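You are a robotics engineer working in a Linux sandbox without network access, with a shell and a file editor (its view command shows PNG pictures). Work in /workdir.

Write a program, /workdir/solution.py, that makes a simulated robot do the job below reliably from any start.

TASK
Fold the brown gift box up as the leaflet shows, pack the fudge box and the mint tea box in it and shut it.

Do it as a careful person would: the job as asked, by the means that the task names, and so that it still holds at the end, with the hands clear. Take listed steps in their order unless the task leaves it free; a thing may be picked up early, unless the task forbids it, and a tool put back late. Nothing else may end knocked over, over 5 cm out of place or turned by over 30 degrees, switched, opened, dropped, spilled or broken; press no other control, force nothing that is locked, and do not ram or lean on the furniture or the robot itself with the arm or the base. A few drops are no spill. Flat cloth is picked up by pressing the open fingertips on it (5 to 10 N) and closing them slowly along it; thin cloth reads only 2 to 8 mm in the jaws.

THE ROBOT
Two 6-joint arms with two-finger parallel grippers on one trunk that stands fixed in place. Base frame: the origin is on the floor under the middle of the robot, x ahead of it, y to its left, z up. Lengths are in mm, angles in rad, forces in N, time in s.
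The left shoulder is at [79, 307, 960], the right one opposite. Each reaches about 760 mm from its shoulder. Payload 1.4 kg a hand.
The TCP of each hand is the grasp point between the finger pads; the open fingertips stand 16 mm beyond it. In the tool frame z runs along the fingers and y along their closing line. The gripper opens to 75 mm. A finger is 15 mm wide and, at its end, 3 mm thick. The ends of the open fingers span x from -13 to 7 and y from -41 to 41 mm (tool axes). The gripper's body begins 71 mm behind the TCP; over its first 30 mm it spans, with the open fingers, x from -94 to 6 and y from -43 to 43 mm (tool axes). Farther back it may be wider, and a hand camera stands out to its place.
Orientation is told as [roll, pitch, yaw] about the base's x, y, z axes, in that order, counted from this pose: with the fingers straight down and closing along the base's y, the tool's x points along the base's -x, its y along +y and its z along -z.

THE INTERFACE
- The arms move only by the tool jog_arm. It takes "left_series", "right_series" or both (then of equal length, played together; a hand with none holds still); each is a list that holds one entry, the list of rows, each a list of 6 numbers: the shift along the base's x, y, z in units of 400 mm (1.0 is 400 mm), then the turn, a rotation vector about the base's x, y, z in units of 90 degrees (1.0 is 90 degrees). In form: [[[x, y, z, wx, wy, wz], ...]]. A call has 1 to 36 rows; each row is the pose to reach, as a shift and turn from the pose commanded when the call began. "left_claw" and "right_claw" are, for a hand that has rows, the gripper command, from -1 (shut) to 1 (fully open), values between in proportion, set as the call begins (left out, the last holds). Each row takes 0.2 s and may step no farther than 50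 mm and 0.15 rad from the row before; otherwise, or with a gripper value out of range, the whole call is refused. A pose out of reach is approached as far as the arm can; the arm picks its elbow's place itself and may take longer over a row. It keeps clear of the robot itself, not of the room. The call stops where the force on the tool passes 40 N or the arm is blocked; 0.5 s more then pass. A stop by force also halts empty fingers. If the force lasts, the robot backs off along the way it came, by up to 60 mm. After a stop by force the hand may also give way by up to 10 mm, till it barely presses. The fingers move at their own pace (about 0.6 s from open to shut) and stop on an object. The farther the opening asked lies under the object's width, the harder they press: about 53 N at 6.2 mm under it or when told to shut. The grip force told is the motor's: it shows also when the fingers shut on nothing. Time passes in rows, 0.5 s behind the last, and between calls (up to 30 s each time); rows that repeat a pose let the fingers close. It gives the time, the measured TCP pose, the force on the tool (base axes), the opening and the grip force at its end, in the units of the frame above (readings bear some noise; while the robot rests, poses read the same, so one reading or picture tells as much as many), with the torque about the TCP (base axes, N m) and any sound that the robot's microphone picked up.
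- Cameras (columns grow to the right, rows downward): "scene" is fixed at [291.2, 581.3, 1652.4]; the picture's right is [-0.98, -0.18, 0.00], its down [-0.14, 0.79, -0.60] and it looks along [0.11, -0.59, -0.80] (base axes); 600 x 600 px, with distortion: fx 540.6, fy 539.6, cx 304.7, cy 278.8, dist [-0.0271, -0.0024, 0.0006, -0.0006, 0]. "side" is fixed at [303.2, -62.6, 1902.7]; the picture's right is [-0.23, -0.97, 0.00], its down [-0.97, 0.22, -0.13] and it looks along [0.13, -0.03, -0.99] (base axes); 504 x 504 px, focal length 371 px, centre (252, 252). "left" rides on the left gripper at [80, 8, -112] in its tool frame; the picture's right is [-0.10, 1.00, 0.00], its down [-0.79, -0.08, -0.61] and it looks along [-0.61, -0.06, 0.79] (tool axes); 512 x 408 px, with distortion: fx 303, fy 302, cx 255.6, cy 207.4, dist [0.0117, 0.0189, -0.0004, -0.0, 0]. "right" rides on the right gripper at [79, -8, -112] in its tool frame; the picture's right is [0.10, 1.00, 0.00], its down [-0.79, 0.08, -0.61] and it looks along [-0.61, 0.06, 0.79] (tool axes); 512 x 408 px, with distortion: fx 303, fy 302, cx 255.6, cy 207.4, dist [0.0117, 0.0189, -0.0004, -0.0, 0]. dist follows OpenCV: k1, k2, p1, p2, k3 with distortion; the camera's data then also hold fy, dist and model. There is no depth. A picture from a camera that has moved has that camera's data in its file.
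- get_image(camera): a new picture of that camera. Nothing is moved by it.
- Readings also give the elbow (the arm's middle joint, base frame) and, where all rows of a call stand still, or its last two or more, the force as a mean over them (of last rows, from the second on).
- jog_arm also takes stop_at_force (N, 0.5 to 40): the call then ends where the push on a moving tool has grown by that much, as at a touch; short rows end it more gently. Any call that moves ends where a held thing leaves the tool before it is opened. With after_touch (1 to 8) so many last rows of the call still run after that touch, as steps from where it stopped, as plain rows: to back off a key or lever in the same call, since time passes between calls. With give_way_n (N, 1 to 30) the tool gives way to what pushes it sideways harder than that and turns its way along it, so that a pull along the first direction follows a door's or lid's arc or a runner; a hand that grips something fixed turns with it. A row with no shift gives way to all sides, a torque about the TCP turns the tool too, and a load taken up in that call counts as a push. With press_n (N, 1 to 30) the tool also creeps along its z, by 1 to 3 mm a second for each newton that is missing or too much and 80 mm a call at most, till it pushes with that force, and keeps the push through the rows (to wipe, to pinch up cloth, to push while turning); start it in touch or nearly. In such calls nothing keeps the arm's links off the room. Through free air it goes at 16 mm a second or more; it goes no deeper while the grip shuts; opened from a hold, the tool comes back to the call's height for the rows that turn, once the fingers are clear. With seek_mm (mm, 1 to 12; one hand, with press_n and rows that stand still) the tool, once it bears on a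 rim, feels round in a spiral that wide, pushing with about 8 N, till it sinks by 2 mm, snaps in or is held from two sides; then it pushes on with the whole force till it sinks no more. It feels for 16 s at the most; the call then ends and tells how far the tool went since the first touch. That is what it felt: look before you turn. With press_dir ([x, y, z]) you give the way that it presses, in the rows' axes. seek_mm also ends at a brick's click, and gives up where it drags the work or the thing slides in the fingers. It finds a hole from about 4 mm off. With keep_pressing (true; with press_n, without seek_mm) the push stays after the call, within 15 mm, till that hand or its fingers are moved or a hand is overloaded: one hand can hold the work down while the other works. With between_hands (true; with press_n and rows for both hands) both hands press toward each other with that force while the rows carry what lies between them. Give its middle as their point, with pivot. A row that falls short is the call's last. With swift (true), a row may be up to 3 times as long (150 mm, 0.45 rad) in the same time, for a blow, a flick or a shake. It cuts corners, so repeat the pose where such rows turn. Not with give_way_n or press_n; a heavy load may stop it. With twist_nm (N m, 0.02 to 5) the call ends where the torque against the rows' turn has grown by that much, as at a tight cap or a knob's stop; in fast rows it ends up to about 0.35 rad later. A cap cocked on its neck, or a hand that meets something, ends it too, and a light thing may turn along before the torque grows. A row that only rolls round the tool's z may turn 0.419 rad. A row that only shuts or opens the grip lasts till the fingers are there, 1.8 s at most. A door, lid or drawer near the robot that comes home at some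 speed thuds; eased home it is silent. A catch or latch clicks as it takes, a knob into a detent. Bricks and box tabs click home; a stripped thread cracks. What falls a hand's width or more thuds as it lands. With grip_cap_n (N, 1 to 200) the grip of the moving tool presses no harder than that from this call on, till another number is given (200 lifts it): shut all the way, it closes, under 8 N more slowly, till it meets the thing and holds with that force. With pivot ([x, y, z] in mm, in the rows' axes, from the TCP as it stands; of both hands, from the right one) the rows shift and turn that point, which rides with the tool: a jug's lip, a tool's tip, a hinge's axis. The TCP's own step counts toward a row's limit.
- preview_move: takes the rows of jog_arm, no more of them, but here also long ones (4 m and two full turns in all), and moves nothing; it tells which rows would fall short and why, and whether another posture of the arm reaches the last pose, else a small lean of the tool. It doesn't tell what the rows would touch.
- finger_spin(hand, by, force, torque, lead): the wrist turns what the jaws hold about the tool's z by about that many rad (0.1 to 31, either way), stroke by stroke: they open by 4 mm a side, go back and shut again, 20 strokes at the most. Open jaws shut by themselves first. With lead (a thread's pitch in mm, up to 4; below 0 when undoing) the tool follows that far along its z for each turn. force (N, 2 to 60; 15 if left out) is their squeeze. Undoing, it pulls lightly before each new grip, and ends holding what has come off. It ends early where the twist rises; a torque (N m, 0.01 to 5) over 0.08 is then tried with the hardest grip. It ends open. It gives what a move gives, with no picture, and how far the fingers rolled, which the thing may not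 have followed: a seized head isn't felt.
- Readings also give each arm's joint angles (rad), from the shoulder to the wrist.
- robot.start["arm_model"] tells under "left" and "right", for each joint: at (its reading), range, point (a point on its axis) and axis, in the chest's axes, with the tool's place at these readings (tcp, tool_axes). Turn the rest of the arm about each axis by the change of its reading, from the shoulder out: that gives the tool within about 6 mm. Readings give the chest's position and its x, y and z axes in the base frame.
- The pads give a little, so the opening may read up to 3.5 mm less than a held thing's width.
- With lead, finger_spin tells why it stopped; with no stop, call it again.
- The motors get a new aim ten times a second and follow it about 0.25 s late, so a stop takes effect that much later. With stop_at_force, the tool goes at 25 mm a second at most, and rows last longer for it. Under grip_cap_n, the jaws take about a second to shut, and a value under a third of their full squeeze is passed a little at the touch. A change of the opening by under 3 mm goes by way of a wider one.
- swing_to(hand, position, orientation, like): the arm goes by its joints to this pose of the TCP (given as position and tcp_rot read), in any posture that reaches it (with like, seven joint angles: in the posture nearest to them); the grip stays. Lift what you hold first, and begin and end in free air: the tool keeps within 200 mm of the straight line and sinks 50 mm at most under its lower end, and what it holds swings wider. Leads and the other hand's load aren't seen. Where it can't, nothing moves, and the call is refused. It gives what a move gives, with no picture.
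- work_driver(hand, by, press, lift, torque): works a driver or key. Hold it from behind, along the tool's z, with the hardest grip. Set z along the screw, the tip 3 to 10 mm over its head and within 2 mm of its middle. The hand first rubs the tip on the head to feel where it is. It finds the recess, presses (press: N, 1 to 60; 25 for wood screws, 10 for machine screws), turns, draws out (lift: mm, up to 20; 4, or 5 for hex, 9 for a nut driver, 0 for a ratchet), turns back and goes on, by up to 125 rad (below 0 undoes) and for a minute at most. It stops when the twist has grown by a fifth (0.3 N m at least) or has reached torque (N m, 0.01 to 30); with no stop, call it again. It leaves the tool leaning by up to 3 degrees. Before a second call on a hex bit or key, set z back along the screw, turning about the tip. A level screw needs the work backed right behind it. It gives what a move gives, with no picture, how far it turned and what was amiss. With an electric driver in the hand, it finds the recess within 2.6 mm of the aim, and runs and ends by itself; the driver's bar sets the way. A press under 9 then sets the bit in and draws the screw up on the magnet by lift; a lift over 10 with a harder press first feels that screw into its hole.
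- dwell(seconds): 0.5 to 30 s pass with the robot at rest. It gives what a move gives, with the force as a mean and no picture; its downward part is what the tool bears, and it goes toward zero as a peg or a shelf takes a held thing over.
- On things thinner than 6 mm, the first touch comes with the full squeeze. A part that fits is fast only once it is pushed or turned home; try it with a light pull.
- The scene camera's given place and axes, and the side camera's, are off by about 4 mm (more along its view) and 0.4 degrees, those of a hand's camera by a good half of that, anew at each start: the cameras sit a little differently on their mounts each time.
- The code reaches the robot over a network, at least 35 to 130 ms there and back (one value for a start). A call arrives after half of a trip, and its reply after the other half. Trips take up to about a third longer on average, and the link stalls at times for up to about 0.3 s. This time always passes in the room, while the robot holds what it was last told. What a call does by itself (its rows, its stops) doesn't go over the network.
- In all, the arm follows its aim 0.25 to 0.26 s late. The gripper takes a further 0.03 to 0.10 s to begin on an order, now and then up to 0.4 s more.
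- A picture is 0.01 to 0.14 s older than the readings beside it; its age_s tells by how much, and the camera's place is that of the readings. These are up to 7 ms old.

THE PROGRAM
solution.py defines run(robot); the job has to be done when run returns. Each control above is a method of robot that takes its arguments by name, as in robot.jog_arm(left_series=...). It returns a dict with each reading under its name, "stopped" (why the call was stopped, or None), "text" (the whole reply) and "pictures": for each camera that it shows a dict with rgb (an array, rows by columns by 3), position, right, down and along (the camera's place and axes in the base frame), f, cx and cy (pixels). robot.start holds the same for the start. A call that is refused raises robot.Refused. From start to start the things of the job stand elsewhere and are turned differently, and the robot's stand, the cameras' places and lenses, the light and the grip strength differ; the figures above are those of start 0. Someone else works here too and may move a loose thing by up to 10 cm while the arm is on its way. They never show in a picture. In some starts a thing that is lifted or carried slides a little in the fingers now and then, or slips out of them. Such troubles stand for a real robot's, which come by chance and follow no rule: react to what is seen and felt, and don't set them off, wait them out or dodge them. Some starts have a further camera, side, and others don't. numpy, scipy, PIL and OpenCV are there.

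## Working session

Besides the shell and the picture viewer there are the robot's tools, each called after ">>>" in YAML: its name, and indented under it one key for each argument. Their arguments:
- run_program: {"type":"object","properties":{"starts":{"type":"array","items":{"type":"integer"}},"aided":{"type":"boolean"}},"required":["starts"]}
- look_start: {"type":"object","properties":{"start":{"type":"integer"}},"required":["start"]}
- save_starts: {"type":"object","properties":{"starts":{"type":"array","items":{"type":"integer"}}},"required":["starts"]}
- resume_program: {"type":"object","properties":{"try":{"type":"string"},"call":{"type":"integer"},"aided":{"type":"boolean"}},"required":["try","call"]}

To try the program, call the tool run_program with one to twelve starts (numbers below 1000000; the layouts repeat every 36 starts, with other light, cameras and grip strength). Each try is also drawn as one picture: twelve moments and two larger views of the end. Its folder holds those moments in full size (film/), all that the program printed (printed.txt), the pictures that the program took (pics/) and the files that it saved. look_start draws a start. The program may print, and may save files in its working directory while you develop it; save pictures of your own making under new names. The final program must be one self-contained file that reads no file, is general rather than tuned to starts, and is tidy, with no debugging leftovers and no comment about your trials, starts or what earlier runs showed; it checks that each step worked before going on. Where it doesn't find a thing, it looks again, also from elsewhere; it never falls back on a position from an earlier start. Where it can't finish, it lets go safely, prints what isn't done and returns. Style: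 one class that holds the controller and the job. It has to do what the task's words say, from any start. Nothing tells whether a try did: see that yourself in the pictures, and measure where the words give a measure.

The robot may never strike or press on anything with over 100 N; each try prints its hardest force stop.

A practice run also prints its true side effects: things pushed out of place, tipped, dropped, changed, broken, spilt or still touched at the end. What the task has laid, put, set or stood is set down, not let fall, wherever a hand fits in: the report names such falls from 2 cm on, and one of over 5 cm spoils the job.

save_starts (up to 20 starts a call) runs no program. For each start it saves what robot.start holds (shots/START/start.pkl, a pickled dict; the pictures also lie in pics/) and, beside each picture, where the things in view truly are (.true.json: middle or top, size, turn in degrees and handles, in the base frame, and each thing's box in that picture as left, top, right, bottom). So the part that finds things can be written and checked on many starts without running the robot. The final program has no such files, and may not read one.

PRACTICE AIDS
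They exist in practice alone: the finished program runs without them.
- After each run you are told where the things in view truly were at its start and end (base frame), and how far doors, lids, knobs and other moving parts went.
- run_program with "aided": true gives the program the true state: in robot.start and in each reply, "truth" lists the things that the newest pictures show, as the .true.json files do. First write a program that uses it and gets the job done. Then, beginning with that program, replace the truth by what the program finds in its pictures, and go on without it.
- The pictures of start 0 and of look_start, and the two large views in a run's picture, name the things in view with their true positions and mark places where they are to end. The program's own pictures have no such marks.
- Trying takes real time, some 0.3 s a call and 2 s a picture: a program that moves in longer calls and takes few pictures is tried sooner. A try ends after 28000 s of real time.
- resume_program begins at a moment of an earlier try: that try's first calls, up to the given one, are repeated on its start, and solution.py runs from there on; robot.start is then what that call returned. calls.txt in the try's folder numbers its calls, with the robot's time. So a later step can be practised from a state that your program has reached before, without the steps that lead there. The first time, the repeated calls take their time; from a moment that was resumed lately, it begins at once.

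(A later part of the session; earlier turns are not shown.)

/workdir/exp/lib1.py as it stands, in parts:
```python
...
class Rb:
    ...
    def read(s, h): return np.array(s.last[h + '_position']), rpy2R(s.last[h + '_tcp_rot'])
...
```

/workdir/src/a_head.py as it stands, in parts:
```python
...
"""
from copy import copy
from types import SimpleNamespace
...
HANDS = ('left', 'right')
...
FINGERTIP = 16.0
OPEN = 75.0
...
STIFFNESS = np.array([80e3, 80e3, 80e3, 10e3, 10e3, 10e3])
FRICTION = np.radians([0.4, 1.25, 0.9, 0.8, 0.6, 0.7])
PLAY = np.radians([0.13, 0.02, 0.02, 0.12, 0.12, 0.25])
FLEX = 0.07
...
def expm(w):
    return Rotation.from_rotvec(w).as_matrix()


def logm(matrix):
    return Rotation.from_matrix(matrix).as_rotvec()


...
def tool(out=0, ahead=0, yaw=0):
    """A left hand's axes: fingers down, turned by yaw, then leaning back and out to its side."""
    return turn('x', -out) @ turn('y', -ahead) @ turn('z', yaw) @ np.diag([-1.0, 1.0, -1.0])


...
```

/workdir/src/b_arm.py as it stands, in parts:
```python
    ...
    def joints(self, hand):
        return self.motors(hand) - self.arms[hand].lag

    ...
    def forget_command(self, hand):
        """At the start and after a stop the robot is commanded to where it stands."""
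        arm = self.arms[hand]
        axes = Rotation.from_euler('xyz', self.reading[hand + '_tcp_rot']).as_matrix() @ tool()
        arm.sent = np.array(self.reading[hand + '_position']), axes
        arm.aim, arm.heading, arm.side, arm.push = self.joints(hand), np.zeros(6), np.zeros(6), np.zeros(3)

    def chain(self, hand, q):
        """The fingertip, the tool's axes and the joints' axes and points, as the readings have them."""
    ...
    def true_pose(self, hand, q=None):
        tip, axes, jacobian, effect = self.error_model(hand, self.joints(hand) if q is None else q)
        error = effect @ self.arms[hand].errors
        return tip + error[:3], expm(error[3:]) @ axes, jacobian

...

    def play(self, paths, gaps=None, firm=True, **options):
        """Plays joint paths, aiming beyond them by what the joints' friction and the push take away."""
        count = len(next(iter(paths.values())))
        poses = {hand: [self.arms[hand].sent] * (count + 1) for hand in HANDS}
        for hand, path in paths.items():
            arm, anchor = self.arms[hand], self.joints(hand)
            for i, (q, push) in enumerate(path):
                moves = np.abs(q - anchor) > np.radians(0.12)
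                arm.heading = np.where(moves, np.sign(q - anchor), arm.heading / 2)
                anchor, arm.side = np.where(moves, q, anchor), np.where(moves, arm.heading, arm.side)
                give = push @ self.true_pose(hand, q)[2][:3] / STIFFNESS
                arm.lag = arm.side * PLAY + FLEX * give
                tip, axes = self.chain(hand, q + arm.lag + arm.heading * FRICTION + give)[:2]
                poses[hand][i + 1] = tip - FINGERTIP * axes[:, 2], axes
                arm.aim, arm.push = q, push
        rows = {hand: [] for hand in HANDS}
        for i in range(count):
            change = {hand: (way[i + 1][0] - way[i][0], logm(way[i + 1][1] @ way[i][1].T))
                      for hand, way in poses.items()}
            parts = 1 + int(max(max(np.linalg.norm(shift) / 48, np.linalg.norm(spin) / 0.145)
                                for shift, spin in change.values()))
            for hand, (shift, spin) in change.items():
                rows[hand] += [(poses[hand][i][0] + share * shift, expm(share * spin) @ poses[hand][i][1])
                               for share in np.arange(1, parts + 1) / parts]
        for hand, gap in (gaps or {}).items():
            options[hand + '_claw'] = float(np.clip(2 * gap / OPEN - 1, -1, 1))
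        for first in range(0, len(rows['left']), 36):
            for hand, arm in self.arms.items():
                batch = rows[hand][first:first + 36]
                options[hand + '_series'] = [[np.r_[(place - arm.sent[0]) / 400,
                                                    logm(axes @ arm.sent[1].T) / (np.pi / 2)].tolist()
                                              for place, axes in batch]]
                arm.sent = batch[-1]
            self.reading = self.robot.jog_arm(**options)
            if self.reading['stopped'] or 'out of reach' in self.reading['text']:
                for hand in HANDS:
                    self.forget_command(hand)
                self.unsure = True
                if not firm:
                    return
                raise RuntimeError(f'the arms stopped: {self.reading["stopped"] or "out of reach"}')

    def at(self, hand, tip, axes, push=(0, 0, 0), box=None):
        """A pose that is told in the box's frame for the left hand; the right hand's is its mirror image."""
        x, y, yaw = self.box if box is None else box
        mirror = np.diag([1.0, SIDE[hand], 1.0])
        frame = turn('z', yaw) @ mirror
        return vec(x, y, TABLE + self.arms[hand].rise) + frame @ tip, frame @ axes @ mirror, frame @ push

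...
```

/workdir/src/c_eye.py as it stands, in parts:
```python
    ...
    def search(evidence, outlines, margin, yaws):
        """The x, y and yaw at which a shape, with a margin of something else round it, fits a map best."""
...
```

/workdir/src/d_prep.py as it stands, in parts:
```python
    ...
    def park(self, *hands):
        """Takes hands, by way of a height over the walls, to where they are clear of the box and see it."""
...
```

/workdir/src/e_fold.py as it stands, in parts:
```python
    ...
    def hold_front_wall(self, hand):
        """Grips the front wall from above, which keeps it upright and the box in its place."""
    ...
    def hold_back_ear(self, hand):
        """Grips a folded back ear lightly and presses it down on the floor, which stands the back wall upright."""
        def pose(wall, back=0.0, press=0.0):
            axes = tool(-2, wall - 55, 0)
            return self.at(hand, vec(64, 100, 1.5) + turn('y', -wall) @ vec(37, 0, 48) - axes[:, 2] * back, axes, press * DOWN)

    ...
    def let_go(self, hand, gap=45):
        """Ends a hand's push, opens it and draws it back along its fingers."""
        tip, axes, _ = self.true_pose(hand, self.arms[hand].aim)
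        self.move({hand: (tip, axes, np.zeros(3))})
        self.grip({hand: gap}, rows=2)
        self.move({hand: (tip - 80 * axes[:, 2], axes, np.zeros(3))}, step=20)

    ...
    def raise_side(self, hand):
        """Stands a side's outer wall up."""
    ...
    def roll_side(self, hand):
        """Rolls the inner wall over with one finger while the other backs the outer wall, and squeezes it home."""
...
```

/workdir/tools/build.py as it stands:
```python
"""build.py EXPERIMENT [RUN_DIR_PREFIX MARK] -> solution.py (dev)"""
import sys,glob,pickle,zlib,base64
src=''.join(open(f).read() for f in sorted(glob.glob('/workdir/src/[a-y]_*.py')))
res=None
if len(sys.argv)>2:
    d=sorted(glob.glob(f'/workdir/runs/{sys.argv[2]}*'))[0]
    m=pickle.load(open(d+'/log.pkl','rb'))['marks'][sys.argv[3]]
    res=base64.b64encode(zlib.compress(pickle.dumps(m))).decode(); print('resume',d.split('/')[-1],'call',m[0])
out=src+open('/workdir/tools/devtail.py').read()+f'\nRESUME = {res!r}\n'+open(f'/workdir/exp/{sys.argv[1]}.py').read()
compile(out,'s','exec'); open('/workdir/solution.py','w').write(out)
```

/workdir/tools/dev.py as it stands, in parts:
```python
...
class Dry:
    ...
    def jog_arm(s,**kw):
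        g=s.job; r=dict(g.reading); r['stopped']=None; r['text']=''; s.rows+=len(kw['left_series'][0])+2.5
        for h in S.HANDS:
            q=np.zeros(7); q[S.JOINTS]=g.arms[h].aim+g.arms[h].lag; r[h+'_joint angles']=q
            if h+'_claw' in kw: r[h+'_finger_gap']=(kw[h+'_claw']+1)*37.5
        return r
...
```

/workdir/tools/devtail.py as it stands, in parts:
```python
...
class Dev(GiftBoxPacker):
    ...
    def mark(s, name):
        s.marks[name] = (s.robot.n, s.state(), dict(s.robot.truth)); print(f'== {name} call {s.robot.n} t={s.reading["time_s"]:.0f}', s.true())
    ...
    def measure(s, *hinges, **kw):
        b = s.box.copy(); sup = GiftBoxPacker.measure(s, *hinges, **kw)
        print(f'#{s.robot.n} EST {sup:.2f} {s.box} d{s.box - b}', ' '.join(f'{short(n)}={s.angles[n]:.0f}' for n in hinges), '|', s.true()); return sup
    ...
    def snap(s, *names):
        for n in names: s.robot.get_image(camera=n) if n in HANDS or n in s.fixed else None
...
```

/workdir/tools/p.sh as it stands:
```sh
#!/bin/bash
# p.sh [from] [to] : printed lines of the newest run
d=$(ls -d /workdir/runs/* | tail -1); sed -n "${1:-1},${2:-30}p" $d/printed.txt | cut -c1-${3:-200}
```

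>>> resume_program:
  try: "038_start14"
  call: 205
  aided: true

```text
start 14: the program ran to its end; ended at 405 s after 26 calls; force stops 0; side effects: welcome box left front ear is still touched; welcome box left back ear is still touched; welcome box right side is still touched; welcome box right inner is still touched; welcome box lid is still touched; picture: runs/039_start14/film.png
truly, at the start (base frame, mm): brown gift box middle [305.0, -44.0, 741.0], turned -75.0 degrees; fudge box middle [209.0, 333.0, 750.0], turned -4.0 degrees; brown gift box inside top [309.0, -43.0, 743.0], turned -75.0 degrees; mint tea box middle [247.0, -374.0, 750.0], turned 145.0 degrees; brown gift box left outer wall middle [268.0, 87.0, 741.0], turned to 0.0 degrees (shut 90.0, open 0.0); brown gift box left back ear middle [362.0, 105.0, 741.0], turned to 0.0 degrees (shut 90.0, open 0.0); brown gift box left wall top middle [259.0, 122.0, 741.0], turned to 0.0 degrees (shut 90.0, open 0.0); brown gift box left inner wall middle [249.0, 156.0, 741.0], turned to 0.0 degrees (shut 90.0, open 0.0); brown gift box back wall middle [398.0, -18.0, 741.0], turned to -0.0 degrees (shut 90.0, open 0.0); brown gift box left front ear middle [179.0, 55.0, 741.0], turned to -0.0 degrees (shut 90.0, open 0.0); brown gift box left lid wing middle [459.0, 119.0, 741.0], turned to 0.0 degrees (shut 90.0, open 0.0); brown gift box right front ear middle [247.0, -193.0, 741.0], turned to -0.0 degrees (shut 90.0, open 0.0); brown gift box right outer wall middle [341.0, -175.0, 741.0], turned to 0.0 degrees (shut 90.0, open 0.0); brown gift box right wall top middle [351.0, -210.0, 741.0], turned to 0.0 degrees (shut 90.0, open 0.0); brown gift box front wall middle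 [212.0, -70.0, 741.0], turned to 0.0 degrees (shut 90.0, open 0.0); brown gift box lid middle [489.0, 7.0, 741.0], turned to -0.0 degrees (shut 90.0, open 0.0)
truly, at the end (base frame, mm): brown gift box middle [405.0, 24.0, 741.0], turned -91.0 degrees; fudge box middle [209.0, 333.0, 750.0], turned -4.0 degrees; brown gift box inside top [409.0, 24.0, 743.0], turned -91.0 degrees; mint tea box middle [247.0, -374.0, 750.0], turned 145.0 degrees; brown gift box right inner wall middle [404.0, -66.0, 781.0], turned to 130.5 degrees (shut 90.0, open 0.0); brown gift box right wall top middle [404.0, -77.0, 809.0], turned to 32.7 degrees (shut 90.0, open 0.0); brown gift box right outer wall middle [404.0, -79.0, 774.0], turned to 90.4 degrees (shut 90.0, open 0.0); brown gift box left back ear middle [441.0, 119.0, 772.0], turned to 99.0 degrees (shut 90.0, open 0.0); brown gift box right back ear middle [438.0, -76.0, 772.0], turned to 90.0 degrees (shut 90.0, open 0.0); brown gift box left front ear middle [368.0, 119.0, 775.0], turned to 100.7 degrees (shut 90.0, open 0.0); brown gift box right front ear middle [366.0, -75.0, 775.0], turned to 90.0 degrees (shut 90.0, open 0.0); brown gift box left outer wall middle [407.0, 160.0, 742.0], turned to 0.5 degrees (shut 90.0, open 0.0); brown gift box left wall top middle [407.0, 196.0, 742.0], turned to 0.5 degrees (shut 90.0, open 0.0); brown gift box right lid wing middle [468.0, -93.0, 870.0], turned to -1.4 degrees (shut 90.0, open 0.0); brown gift box left lid wing middle [471.0, 140.0, 870.0], turned to 1.1 degrees (shut 90.0, open 0.0); brown gift box back wall middle [468.0, 24.0, 774.0], turned to 91.4 degrees (shut 90.0, open 0.0)
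truly, parts that move: brown gift box left outer wall turns from 90 (shut) to 0 (open) degrees: 0 at the start, 0 to 0.7 on the way, 0.5 at the end; brown gift box left back ear turns from 90 (shut) to 0 (open) degrees: 0 at the start, -2.1 to 143.1 on the way, 99 at the end; brown gift box left wall top turns from 90 (shut) to 0 (open) degrees: 0 at the start, 0 to 0.6 on the way, 0.5 at the end; brown gift box left inner wall turns from 90 (shut) to 0 (open) degrees: 0 at the start, 0 to 20.6 on the way, 20.5 at the end; brown gift box back wall turns from 90 (shut) to 0 (open) degrees: -0 at the start, -0 to 92.1 on the way, 91.4 at the end; brown gift box left front ear turns from 90 (shut) to 0 (open) degrees: -0 at the start, -12.1 to 159 on the way, 100.7 at the end; brown gift box left lid wing turns from 90 (shut) to 0 (open) degrees: 0 at the start, 0 to 1.2 on the way, 1.1 at the end; brown gift box right front ear turns from 90 (shut) to 0 (open) degrees: -0 at the start, -0 to 94.5 on the way, 90 at the end
4 -1 -2] a1 F[1 1 0] g0.2 | bawa=90 frwa=86 Lbaea=93 Lfrea=93 Linwa=20 Rbaea=90 Rfrea=94 Rinwa=23 Rouwa=27 box[403, 5, 742]2/0
#219 up R[ -9 114  60] e[-14  16 -15] a4 F[-4  9 -1] g0.2 | bawa=92 frwa=86 Lbaea=100 Lfrea=102 Linwa=20 Rbaea=90 Rfrea=94 Rinwa=12 Rouwa=64 box[403, 27, 742]-2/1
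#221 rests R[  6 181  89] e[ 7 -2  5] a2 F[-1  0 -2] g0.2 | bawa=92 frwa=86 Lbaea=99 Lfrea=100 Linwa=20 Rbaea=90 Rfrea=94 Rinwa=20 Rouwa=35 box[405, 25, 742]-1/0
== raised call 221 t=392 bawa=92 frwa=86 Lbaea=99 Lfrea=100 Linwa=20 Rbaea=90 Rfrea=94 Rinwa=20 Rouwa=35 box[405, 25, 742]-1/0
#225 EST 0.44 [407.   30.8  -1.8] d[ 2.4 19.6 -2.8] Rouwa=36 Rinwa=11 | bawa=92 frwa=86 Lbaea=99 Lfrea=100 Linwa=20 Rbaea=90 Rfrea=94 Rinwa=20 Rouwa=33 box[405, 25, 742]-1/0
#227 roll 60 R[-2 99 77] e[-2  7 -2] a1 F[-3  5  2] g74.8 | bawa=92 frwa=86 Lbaea=98 Lfrea=100 Linwa=20 Rbaea=90 Rfrea=94 Rinwa=54 Rliwi=-4 Rouwa=90 Rwato=13 box[405, 24, 741]-1/0
#228 roll 90 R[ 2 82 65] e[ 2 -2  5] a1 F[-2  2  2] g65.6 | bawa=92 frwa=86 Lbaea=98 Lfrea=100 Linwa=20 Rbaea=90 Rfrea=94 Rinwa=76 Rliwi=-3 Rouwa=90 Rwato=13 box[405, 24, 741]-1/0
#229 roll 120 R[ 4 82 53] e[ 4 -1  7] a1 F[-2  2  2] g49.8 | bawa=92 frwa=86 Lbaea=99 Lfrea=100 Linwa=20 Rbaea=90 Rfrea=94 Rinwa=104 Rliwi=-3 Rouwa=90 Rwato=12 box[405, 24, 741]-1/0
#230 roll 150 R[ 5 90 41] e[5 0 9] a1 F[-2  2  4] g31.9 | bawa=92 frwa=86 Lbaea=99 Lfrea=100 Linwa=20 Rbaea=95 Rfrea=93 Rinwa=131 Rliwi=-2 Rouwa=90 Rwato=12 box[405, 24, 741]-1/0
   #231 NOTE ['stopped in row 4 (right hand): the held thing left the tool; the commanded pose is now the measured one']
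 - 12, out + 4, gap), pose(90, roll, out, gap)]}, step=8, gaps={hand: gap}, rest=1)
    ~~~~~~~~~^^^^^^^^^^^^^^^^^^^^^^^^^^^^^^^^^^^^^^^^^^^^^^^^^^^^^^^^^^^^^^^^^^^^^^^^^^^^^^^^^^^^^^^^^^^^^^^^^^^^^^^^^
  File "solution.py", line 239, in move
    self.play({hand: path + path[-1:] * rest for hand, path in paths.items()}, gaps, **options)
    ~~~~~~~~~^^^^^^^^^^^^^^^^^^^^^^^^^^^^^^^^^^^^^^^^^^^^^^^^^^^^^^^^^^^^^^^^^^^^^^^^^^^^^^^^^^
  File "solution.py", line 307, in play
    raise RuntimeError(f'the arms stopped: {self.reading["stopped"] or "out of reach"}')
RuntimeError: the arms stopped: stopped in row 4 (right hand): the held thing left the tool; the commanded pose is now the measured one

#231 died L[15 88 37] e[0 0 0] a0 F[1 2 1] g2.1 R[ 6 99 41] e[0 0 0] a0 F[-2  0  3] g17.5 | bawa=91 frwa=86 Lbaea=99 Lfrea=101 Linwa=20 Rbaea=90 Rfrea=90 Rinwa=130 Rouwa=90 Rwato=33 box[405, 24, 741]-1/0
```

```bash
cd /workdir && tools/p.sh 1 14 230
```

```text
#208 ear gripped L[ 31 100  51] e[ 0  0 -1] a0 F[-1  0  0] g2.1 | bawa=69 frwa=86 Lbaea=92 Lfrea=93 Linwa=21 Rbaea=90 Rfrea=94 Rinwa=22 box[404, 6, 742]1/0
#209 ear held L[14 99 36] e[-1 -1 -1] a1 F[-3  2 16] g2.4 R[-48 342 187] e[-2  0 -3] a1 F[-2 -1  0] g44.9 | bawa=90 frwa=86 Lbaea=93 Lfrea=93 Linwa=21 Rbaea=90 Rfrea=94 Rinwa=22 box[402, 5, 742]2/0
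== held call 209 t=364 bawa=90 frwa=86 Lbaea=93 Lfrea=93 Linwa=21 Rbaea=90 Rfrea=94 Rinwa=22 box[402, 5, 742]2/0
#214 EST 0.64 [404.6  11.1   1. ] d[-1.2  4.  -2.4] Rinwa=22 | bawa=90 frwa=86 Lbaea=93 Lfrea=93 Linwa=21 Rbaea=90 Rfrea=94 Rinwa=22 box[402, 5, 742]2/0
#215 felt 0.3 R[  4 260   3] e[-1  2  0] a0 F[0 3 7] g0.2 | bawa=90 frwa=86 Lbaea=93 Lfrea=93 Linwa=20 Rbaea=90 Rfrea=94 Rinwa=22 box[402, 5, 742]2/0
#217 lifted R[  5 135 109] e[ 1 -3  3] a2 F[-1  2  0] g0.2 | bawa=90 frwa=86 Lbaea=93 Lfrea=93 Linwa=20 Rbaea=90 Rfrea=94 Rinwa=37 Rouwa=60 Rwato=7 box[403, 5, 742]2/0
#218 deep R[ -9 176  16] e[-4 -1 -2] a1 F[1 1 0] g0.2 | bawa=90 frwa=86 Lbaea=93 Lfrea=93 Linwa=20 Rbaea=90 Rfrea=94 Rinwa=23 Rouwa=27 box[403, 5, 742]2/0
#219 up R[ -9 114  60] e[-14  16 -15] a4 F[-4  9 -1] g0.2 | bawa=92 frwa=86 Lbaea=100 Lfrea=102 Linwa=20 Rbaea=90 Rfrea=94 Rinwa=12 Rouwa=64 box[403, 27, 742]-2/1
#221 rests R[  6 181  89] e[ 7 -2  5] a2 F[-1  0 -2] g0.2 | bawa=92 frwa=86 Lbaea=99 Lfrea=100 Linwa=20 Rbaea=90 Rfrea=94 Rinwa=20 Rouwa=35 box[405, 25, 742]-1/0
== raised call 221 t=392 bawa=92 frwa=86 Lbaea=99 Lfrea=100 Linwa=20 Rbaea=90 Rfrea=94 Rinwa=20 Rouwa=35 box[405, 25, 742]-1/0
#225 EST 0.44 [407.   30.8  -1.8] d[ 2.4 19.6 -2.8] Rouwa=36 Rinwa=11 | bawa=92 frwa=86 Lbaea=99 Lfrea=100 Linwa=20 Rbaea=90 Rfrea=94 Rinwa=20 Rouwa=33 box[405, 25, 742]-1/0
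#227 roll 60 R[-2 99 77] e[-2  7 -2] a1 F[-3  5  2] g74.8 | bawa=92 frwa=86 Lbaea=98 Lfrea=100 Linwa=20 Rbaea=90 Rfrea=94 Rinwa=54 Rliwi=-4 Rouwa=90 Rwato=13 box[405, 24, 741]-1/0
#228 roll 90 R[ 2 82 65] e[ 2 -2  5] a1 F[-2  2  2] g65.6 | bawa=92 frwa=86 Lbaea=98 Lfrea=100 Linwa=20 Rbaea=90 Rfrea=94 Rinwa=76 Rliwi=-3 Rouwa=90 Rwato=13 box[405, 24, 741]-1/0
#229 roll 120 R[ 4 82 53] e[ 4 -1  7] a1 F[-2  2  2] g49.8 | bawa=92 frwa=86 Lbaea=99 Lfrea=100 Linwa=20 Rbaea=90 Rfrea=94 Rinwa=104 Rliwi=-3 Rouwa=90 Rwato=12 box[405, 24, 741]-1/0
```

```bash
cd /workdir && python3 - <<'E'
p='src/b_arm.py'; s=open(p).read()
a=s.index('    def play(self'); b=s.index('    def at(self')
s=s[:a]+'''    def play(self, paths, gaps=None, firm=True, **options):
        """Plays joint paths, aiming beyond them by what the joints' friction and the push take away.

        Card that slips between the fingers ends a call; the rest of the paths is then played anew.
        """
        count = len(next(iter(paths.values())))
        poses = {hand: [self.arms[hand].sent] * (count + 1) for hand in HANDS}
        for hand, path in paths.items():
            arm, anchor = self.arms[hand], self.joints(hand)
            for i, (q, push) in enumerate(path):
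                moves = np.abs(q - anchor) > np.radians(0.12)
                arm.heading = np.where(moves, np.sign(q - anchor), arm.heading / 2)
                anchor, arm.side = np.where(moves, q, anchor), np.where(moves, arm.heading, arm.side)
                give = push @ self.true_pose(hand, q)[2][:3] / STIFFNESS
                arm.lag = arm.side * PLAY + FLEX * give
                tip, axes = self.chain(hand, q + arm.lag + arm.heading * FRICTION + give)[:2]
                poses[hand][i + 1] = tip - FINGERTIP * axes[:, 2], axes
                arm.aim, arm.push = q, push
        rows, sources = {hand: [] for hand in HANDS}, []
        for i in range(count):
            change = {hand: (way[i + 1][0] - way[i][0], logm(way[i + 1][1] @ way[i][1].T))
                      for hand, way in poses.items()}
            parts = 1 + int(max(max(np.linalg.norm(shift) / 48, np.linalg.norm(spin) / 0.145)
                                for shift, spin in change.values()))
            sources += [i] * parts
            for hand, (shift, spin) in change.items():
                rows[hand] += [(poses[hand][i][0] + share * shift, expm(share * spin) @ poses[hand][i][1])
                               for share in np.arange(1, parts + 1) / parts]
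        for hand, gap in (gaps or {}).items():
            options[hand + '_claw'] = float(np.clip(2 * gap / OPEN - 1, -1, 1))
        for first in range(0, len(sources), 36):
            series = {}
            for hand, arm in self.arms.items():
                batch = rows[hand][first:first + 36]
                series[hand + '_series'] = [[np.r_[(place - arm.sent[0]) / 400,
                                                   logm(axes @ arm.sent[1].T) / (np.pi / 2)].tolist()
                                             for place, axes in batch]]
                arm.sent = batch[-1]
            self.reading = self.robot.jog_arm(**series, **options)
            reason = self.reading['stopped'] or ('out of reach' if 'out of reach' in self.reading['text'] else None)
            if not reason:
                continue
            whole = {hand: paths.get(hand, [(arm.aim, arm.push)] * count) for hand, arm in self.arms.items()}
            for hand in HANDS:
                self.forget_command(hand)
            self.unsure = True
            row = re.search(r'row (\\d+).*left the tool', reason)
            if firm and row:
                done = sources[min(first + int(row[1]), len(sources) - 1)]
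                self.play({hand: path[done:] for hand, path in whole.items()}, **options)
            elif firm:
                raise RuntimeError(f'the arms stopped: {reason}')
            return

'''+s[b:]
open(p,'w').write(s)
p='src/a_head.py'; s=open(p).read()
s=s.replace('from copy import copy','import re\nfrom copy import copy'); open(p,'w').write(s)
p='src/e_fold.py'; s=open(p).read()
s=s.replace("axes = tool(-2, wall - 55, 0)","axes = tool(-2, wall / 2 - 19, 0)")
open(p,'w').write(s)
E
cat > exp/i3.py <<'E'
def experiment(g):
    g.angles['back wall'] = 70
    g.hold_front_wall('left')
    g.raise_side('right')
    g.let_go('left'); g.park('left'); g.measure()
    g.mark('raised')
    g.hold_back_ear('left')
    g.angles['back wall'] = 90; g.angles['lid'] = -8
    g.mark('held')
    g.roll_side('right')
    g.snap('left', 'right', 'scene')
    g.mark('side')
E
python3 tools/build.py i3 038 ears2
```

```text
resume 038_start14 call 205
```

>>> resume_program:
  try: "038_start14"
  call: 205
  aided: true

```text
start 14: the program ran to its end; ended at 432 s after 49 calls; force stops 0; side effects: welcome box left back ear is still touched; picture: runs/040_start14/film.png
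truly, at the start (base frame, mm): brown gift box middle [305.0, -44.0, 741.0], turned -75.0 degrees; fudge box middle [209.0, 333.0, 750.0], turned -4.0 degrees; brown gift box inside top [309.0, -43.0, 743.0], turned -75.0 degrees; mint tea box middle [247.0, -374.0, 750.0], turned 145.0 degrees; brown gift box left outer wall middle [268.0, 87.0, 741.0], turned to 0.0 degrees (shut 90.0, open 0.0); brown gift box left back ear middle [362.0, 105.0, 741.0], turned to 0.0 degrees (shut 90.0, open 0.0); brown gift box left wall top middle [259.0, 122.0, 741.0], turned to 0.0 degrees (shut 90.0, open 0.0); brown gift box left inner wall middle [249.0, 156.0, 741.0], turned to 0.0 degrees (shut 90.0, open 0.0); brown gift box back wall middle [398.0, -18.0, 741.0], turned to -0.0 degrees (shut 90.0, open 0.0); brown gift box left front ear middle [179.0, 55.0, 741.0], turned to -0.0 degrees (shut 90.0, open 0.0); brown gift box left lid wing middle [459.0, 119.0, 741.0], turned to 0.0 degrees (shut 90.0, open 0.0); brown gift box right front ear middle [247.0, -193.0, 741.0], turned to -0.0 degrees (shut 90.0, open 0.0); brown gift box right outer wall middle [341.0, -175.0, 741.0], turned to 0.0 degrees (shut 90.0, open 0.0); brown gift box right wall top middle [351.0, -210.0, 741.0], turned to 0.0 degrees (shut 90.0, open 0.0); brown gift box front wall middle [212.0, -70.0, 741.0], turned to 0.0 degrees (shut 90.0, open 0.0); brown gift box lid middle [489.0, 7.0, 741.0], turned to -0.0 degrees (shut 90.0, open 0.0)
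truly, at the end (base frame, mm): brown gift box middle [407.0, 5.0, 742.0], turned -88.0 degrees; fudge box middle [209.0, 333.0, 750.0], turned -4.0 degrees; brown gift box inside top [411.0, 5.0, 743.0], turned -88.0 degrees; mint tea box middle [247.0, -374.0, 750.0], turned 145.0 degrees; brown gift box left back ear middle [443.0, 104.0, 775.0], turned to 94.6 degrees (shut 90.0, open 0.0); brown gift box left front ear middle [367.0, 102.0, 775.0], turned to 93.0 degrees (shut 90.0, open 0.0); brown gift box right inner wall middle [411.0, -109.0, 812.0], turned to 72.6 degrees (shut 90.0, open 0.0); brown gift box left outer wall middle [403.0, 141.0, 742.0], turned to 0.5 degrees (shut 90.0, open 0.0); brown gift box right lid wing middle [488.0, -109.0, 869.0], turned to 0.0 degrees (shut 90.0, open 0.0); brown gift box right wall top middle [412.0, -139.0, 796.0], turned to 33.0 degrees (shut 90.0, open 0.0); brown gift box left wall top middle [402.0, 177.0, 742.0], turned to 0.5 degrees (shut 90.0, open 0.0); brown gift box right back ear middle [449.0, -94.0, 775.0], turned to 89.0 degrees (shut 90.0, open 0.0); brown gift box right front ear middle [373.0, -96.0, 775.0], turned to 89.4 degrees (shut 90.0, open 0.0); brown gift box right outer wall middle [411.0, -118.0, 767.0], turned to 51.6 degrees (shut 90.0, open 0.0); brown gift box left lid wing middle [480.0, 124.0, 869.0], turned to 1.0 degrees (shut 90.0, open 0.0); brown gift box back wall middle [475.0, 7.0, 774.0], turned to 84.2 degrees (shut 90.0, open 0.0)
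truly, parts that move: brown gift box left outer wall turns from 90 (shut) to 0 (open) degrees: 0 at the start, 0 to 0.5 on the way, 0.5 at the end; brown gift box left back ear turns from 90 (shut) to 0 (open) degrees: 0 at the start, 0 to 94.6 on the way, 94.6 at the end; brown gift box left wall top turns from 90 (shut) to 0 (open) degrees: 0 at the start, 0 to 0.5 on the way, 0.5 at the end; brown gift box left inner wall turns from 90 (shut) to 0 (open) degrees: 0 at the start, 0 to 20.6 on the way, 20.5 at the end; brown gift box back wall turns from 90 (shut) to 0 (open) degrees: -0 at the start, -0 to 84.2 on the way, 84.2 at the end; brown gift box left front ear turns from 90 (shut) to 0 (open) degrees: -0 at the start, -0 to 93.2 on the way, 93 at the end; brown gift box left lid wing turns from 90 (shut) to 0 (open) degrees: 0 at the start, 0 to 1.1 on the way, 1 at the end; brown gift box right front ear turns from 90 (shut) to 0 (open) degrees: -0 at the start, -0 to 106.8 on the way, 89.4 at the end
742]3/0
== held call 233 t=405 bawa=82 frwa=86 Lbaea=94 Lfrea=93 Linwa=20 Rbaea=90 Rfrea=94 Rinwa=23 Rouwa=49 box[408, 4, 742]3/0
#237 EST 0.45 [411.6   7.8   2.9] d[ 1.5  2.3 -1.8] Rouwa=51 Rinwa=16 | bawa=82 frwa=86 Lbaea=94 Lfrea=93 Linwa=20 Rbaea=90 Rfrea=94 Rinwa=23 Rouwa=49 box[408, 4, 742]3/0
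#239 roll 60 R[-3 97 76] e[-3  5 -3] a1 F[-3  3  3] g74.3 | bawa=83 frwa=86 Lbaea=94 Lfrea=93 Linwa=20 Rbaea=92 Rfrea=94 Rinwa=51 Rouwa=91 Rwato=15 box[408, 4, 742]3/0
#240 roll 90 R[ 2 83 66] e[ 2 -1  5] a1 F[-3  2  2] g66.5 | bawa=83 frwa=86 Lbaea=94 Lfrea=93 Linwa=20 Rbaea=92 Rfrea=94 Rinwa=71 Rouwa=91 Rwato=16 box[408, 4, 742]3/0
#241 roll 120 R[ 3 79 51] e[ 3 -4  6] a1 F[-1  1  2] g50.3 | bawa=83 frwa=86 Lbaea=94 Lfrea=93 Linwa=20 Rbaea=92 Rfrea=94 Rinwa=101 Rouwa=90 Rwato=14 box[408, 4, 742]3/0
#242 roll 150 R[ 3 89 37] e[ 3 -2  5] a1 F[-1  1  2] g34.4 | bawa=83 frwa=86 Lbaea=94 Lfrea=93 Linwa=20 Rbaea=90 Rfrea=91 Rinwa=133 Rouwa=90 Rwato=12 box[407, 5, 742]2/0
#243 roll 170 R[ 3 95 35] e[ 3 -3 10] a1 F[-2  1  4] g17.4 | bawa=84 frwa=86 Lbaea=94 Lfrea=93 Linwa=20 Rbaea=90 Rfrea=90 Rinwa=127 Rouwa=90 Rwato=37 box[407, 5, 742]2/0
#244 shut R[ 3 99 34] e[ 3 -1  6] a1 F[ 0 -1  2] g8.0 | bawa=84 frwa=86 Lbaea=94 Lfrea=93 Linwa=20 Rbaea=90 Rfrea=90 Rinwa=123 Rouwa=90 Rwato=56 box[408, 5, 742]2/0
#245 rock 0 8 R[  4 100  35] e[4 0 6] a1 F[-1 -1 11] g8.0 | bawa=84 frwa=86 Lbaea=94 Lfrea=93 Linwa=20 Rbaea=90 Rfrea=90 Rinwa=122 Rouwa=90 Rwato=58 box[408, 5, 741]2/0
#246 rock -6 8 R[  4 100  34] e[4 3 6] a3 F[-4  6 12] g9.6 | bawa=84 frwa=86 Lbaea=94 Lfrea=93 Linwa=20 Rbaea=90 Rfrea=90 Rinwa=120 Rouwa=90 Rwato=60 box[408, 5, 742]2/0
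#247 rock 8 8 R[ 5 99 34] e[ 5 -5  6] a3 F[ 2 -8 10] g10.0 | bawa=84 frwa=86 Lbaea=94 Lfrea=93 Linwa=20 Rbaea=90 Rfrea=90 Rinwa=121 Rouwa=90 Rwato=58 box[408, 5, 741]2/0
#248 rock 0 16 L[18 98 42] e[ 8 -1  5] a2 F[-3  1 18] g2.0 R[ 5 99 35] e[ 5 -1  6] a1 F[-2  2 19] g8.2 | bawa=84 frwa=86 Lbaea=94 Lfrea=93 Linwa=20 Rbaea=90 Rfrea=90 Rinwa=120 Rouwa=90 Rwato=60 box[408, 5, 741]2/0
#250 open R[ 4 96 33] e[ 4 -4  5] a1 F[-1  0  1] g30.4 | bawa=84 frwa=86 Lbaea=94 Lfrea=93 Linwa=20 Rbaea=89 Rfrea=90 Rinwa=110 Rouwa=89 Rwato=48 box[408, 5, 742]2/0
#251 free R[  7  94 112] e[ 7 -6  4] a2 F[-1  0  0] g30.4 | bawa=84 frwa=86 Lbaea=95 Lfrea=93 Linwa=20 Rbaea=89 Rfrea=89 Rinwa=73 Rouwa=52 Rwato=33 box[407, 5, 742]2/0
== side call 254 t=432 bawa=84 frwa=86 Lbaea=95 Lfrea=93 Linwa=20 Rbaea=89 Rfrea=89 Rinwa=73 Rouwa=52 Rwato=33 box[407, 5, 742]2/0
```

```bash
cd /workdir && tools/p.sh 1 22 230
```

```text
#209 held L[-62  46  33] e[ 3  1 -2] a0 F[ 2 -1 10] g2.2 R[-48 342 186] e[-2  0 -4] a1 F[-3 -1  0] g44.9 | bawa=69 frwa=90 Lbaea=83 Lfrea=93 Linwa=21 Rbaea=90 Rfrea=94 Rinwa=22 box[408, 2, 742]4/0
#214 EST 0.73 [410.    5.4   3.4] d[ 4.2 -1.7  0. ] Rinwa=22 | bawa=69 frwa=90 Lbaea=83 Lfrea=93 Linwa=21 Rbaea=90 Rfrea=94 Rinwa=22 box[408, 2, 742]4/0
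#215 felt 0.4 R[  3 260   3] e[-1  2  0] a1 F[0 0 6] g0.0 | bawa=69 frwa=90 Lbaea=83 Lfrea=93 Linwa=21 Rbaea=90 Rfrea=94 Rinwa=22 box[408, 2, 742]4/0
#217 lifted R[  4 135 108] e[ 0 -3  3] a1 F[0 2 0] g0.0 | bawa=69 frwa=90 Lbaea=83 Lfrea=93 Linwa=21 Rbaea=90 Rfrea=94 Rinwa=38 Rouwa=58 Rwato=8 box[408, 2, 741]4/0
#218 deep R[ -8 175  18] e[-3 -2  1] a1 F[0 0 1] g0.0 | bawa=69 frwa=90 Lbaea=83 Lfrea=93 Linwa=20 Rbaea=90 Rfrea=94 Rinwa=23 Rouwa=26 box[408, 2, 742]4/0
#219 up R[  3 103  76] e[-1  5  1] a1 F[-4  7  3] g0.0 | bawa=69 frwa=90 Lbaea=83 Lfrea=93 Linwa=20 Rbaea=92 Rfrea=104 Rinwa=23 Rouwa=91 Rwato=4 box[409, 2, 741]4/0
#221 rests R[  6 181  90] e[ 7 -2  6] a2 F[ 0  0 -1] g0.0 | bawa=69 frwa=90 Lbaea=83 Lfrea=93 Linwa=20 Rbaea=90 Rfrea=94 Rinwa=23 Rouwa=49 box[409, 3, 742]5/0
#229 EST 0.59 [410.1   5.5   4.7] d[0.2 0.1 1.4]  | bawa=69 frwa=86 Lbaea=83 Lfrea=93 Linwa=20 Rbaea=90 Rfrea=94 Rinwa=23 Rouwa=49 box[409, 3, 741]5/0
== raised call 229 t=395 bawa=69 frwa=86 Lbaea=83 Lfrea=93 Linwa=20 Rbaea=90 Rfrea=94 Rinwa=23 Rouwa=49 box[409, 3, 741]5/0
#232 ear gripped L[31 99 51] e[ 0 -1 -2] a0 F[0 1 0] g1.9 R[ -3 184  87] e[3 1 3] a1 F[ 0  0 -1] g0.0 | bawa=70 frwa=86 Lbaea=92 Lfrea=93 Linwa=20 Rbaea=90 Rfrea=94 Rinwa=23 Rouwa=49 box[408, 4, 742]3/0
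#233 ear held R[ -3 184  87] e[3 1 3] a1 F[-1  0 -1] g0.0 | bawa=82 frwa=86 Lbaea=94 Lfrea=93 Linwa=20 Rbaea=90 Rfrea=94 Rinwa=23 Rouwa=49 box[408, 4, 742]3/0
== held call 233 t=405 bawa=82 frwa=86 Lbaea=94 Lfrea=93 Linwa=20 Rbaea=90 Rfrea=94 Rinwa=23 Rouwa=49 box[408, 4, 742]3/0
#237 EST 0.45 [411.6   7.8   2.9] d[ 1.5  2.3 -1.8] Rouwa=51 Rinwa=16 | bawa=82 frwa=86 Lbaea=94 Lfrea=93 Linwa=20 Rbaea=90 Rfrea=94 Rinwa=23 Rouwa=49 box[408, 4, 742]3/0
#239 roll 60 R[-3 97 76] e[-3  5 -3] a1 F[-3  3  3] g74.3 | bawa=83 frwa=86 Lbaea=94 Lfrea=93 Linwa=20 Rbaea=92 Rfrea=94 Rinwa=51 Rouwa=91 Rwato=15 box[408, 4, 742]3/0
#240 roll 90 R[ 2 83 66] e[ 2 -1  5] a1 F[-3  2  2] g66.5 | bawa=83 frwa=86 Lbaea=94 Lfrea=93 Linwa=20 Rbaea=92 Rfrea=94 Rinwa=71 Rouwa=91 Rwato=16 box[408, 4, 742]3/0
#241 roll 120 R[ 3 79 51] e[ 3 -4  6] a1 F[-1  1  2] g50.3 | bawa=83 frwa=86 Lbaea=94 Lfrea=93 Linwa=20 Rbaea=92 Rfrea=94 Rinwa=101 Rouwa=90 Rwato=14 box[408, 4, 742]3/0
#242 roll 150 R[ 3 89 37] e[ 3 -2  5] a1 F[-1  1  2] g34.4 | bawa=83 frwa=86 Lbaea=94 Lfrea=93 Linwa=20 Rbaea=90 Rfrea=91 Rinwa=133 Rouwa=90 Rwato=12 box[407, 5, 742]2/0
#243 roll 170 R[ 3 95 35] e[ 3 -3 10] a1 F[-2  1  4] g17.4 | bawa=84 frwa=86 Lbaea=94 Lfrea=93 Linwa=20 Rbaea=90 Rfrea=90 Rinwa=127 Rouwa=90 Rwato=37 box[407, 5, 742]2/0
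#244 shut R[ 3 99 34] e[ 3 -1  6] a1 F[ 0 -1  2] g8.0 | bawa=84 frwa=86 Lbaea=94 Lfrea=93 Linwa=20 Rbaea=90 Rfrea=90 Rinwa=123 Rouwa=90 Rwato=56 box[408, 5, 742]2/0
#245 rock 0 8 R[  4 100  35] e[4 0 6] a1 F[-1 -1 11] g8.0 | bawa=84 frwa=86 Lbaea=94 Lfrea=93 Linwa=20 Rbaea=90 Rfrea=90 Rinwa=122 Rouwa=90 Rwato=58 box[408, 5, 741]2/0
#246 rock -6 8 R[  4 100  34] e[4 3 6] a3 F[-4  6 12] g9.6 | bawa=84 frwa=86 Lbaea=94 Lfrea=93 Linwa=20 Rbaea=90 Rfrea=90 Rinwa=120 Rouwa=90 Rwato=60 box[408, 5, 742]2/0
#247 rock 8 8 R[ 5 99 34] e[ 5 -5  6] a3 F[ 2 -8 10] g10.0 | bawa=84 frwa=86 Lbaea=94 Lfrea=93 Linwa=20 Rbaea=90 Rfrea=90 Rinwa=121 Rouwa=90 Rwato=58 box[408, 5, 741]2/0
```

```bash
cd /workdir && ls runs/040_start14/film runs/040_start14/pics | tr '\n' ' '; python3 - <<'E'
import cv2,glob,numpy as np
fs=sorted(glob.glob('/workdir/runs/040_start14/pics/*'));fs=[f for f in fs if f.endswith('png')]
L=[f for f in fs if 'left' in f][-2:]+[f for f in fs if 'right' in f][-2:]
ims=[(255*(cv2.imread(f)/255.)**.55).astype(np.uint8) for f in L]
cv2.imwrite('/workdir/v/a.png',cv2.resize(np.vstack([np.hstack(ims[:2]),np.hstack(ims[2:])]),None,fx=1.4,fy=1.4,interpolation=cv2.INTER_CUBIC))
E
```

```text
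runs/040_start14/film: 00_355s.png 01_366s.png 02_366s.png 03_387s.png 04_396s.png 05_396s.png 06_406s.png 07_406s.png 08_427s.png 09_432s.png 10_432s.png 11_432s.png  runs/040_start14/pics: 254_side.json 254_side.png 260_left.json 260_left.png 261_right.json 261_right.png 262_scene.json 262_scene.png 263_side.json 263_side.png 276_left.json 276_left.png 277_right.json 277_right.png 278_scene.json 278_scene.png 279_side.json 279_side.png 284_left.json 284_left.png 285_right.json 285_right.png 286_scene.json 286_scene.png 287_side.json 287_side.png 303_left.json 303_left.png 304_right.json 304_right.png 305_scene.json 305_scene.png 
```

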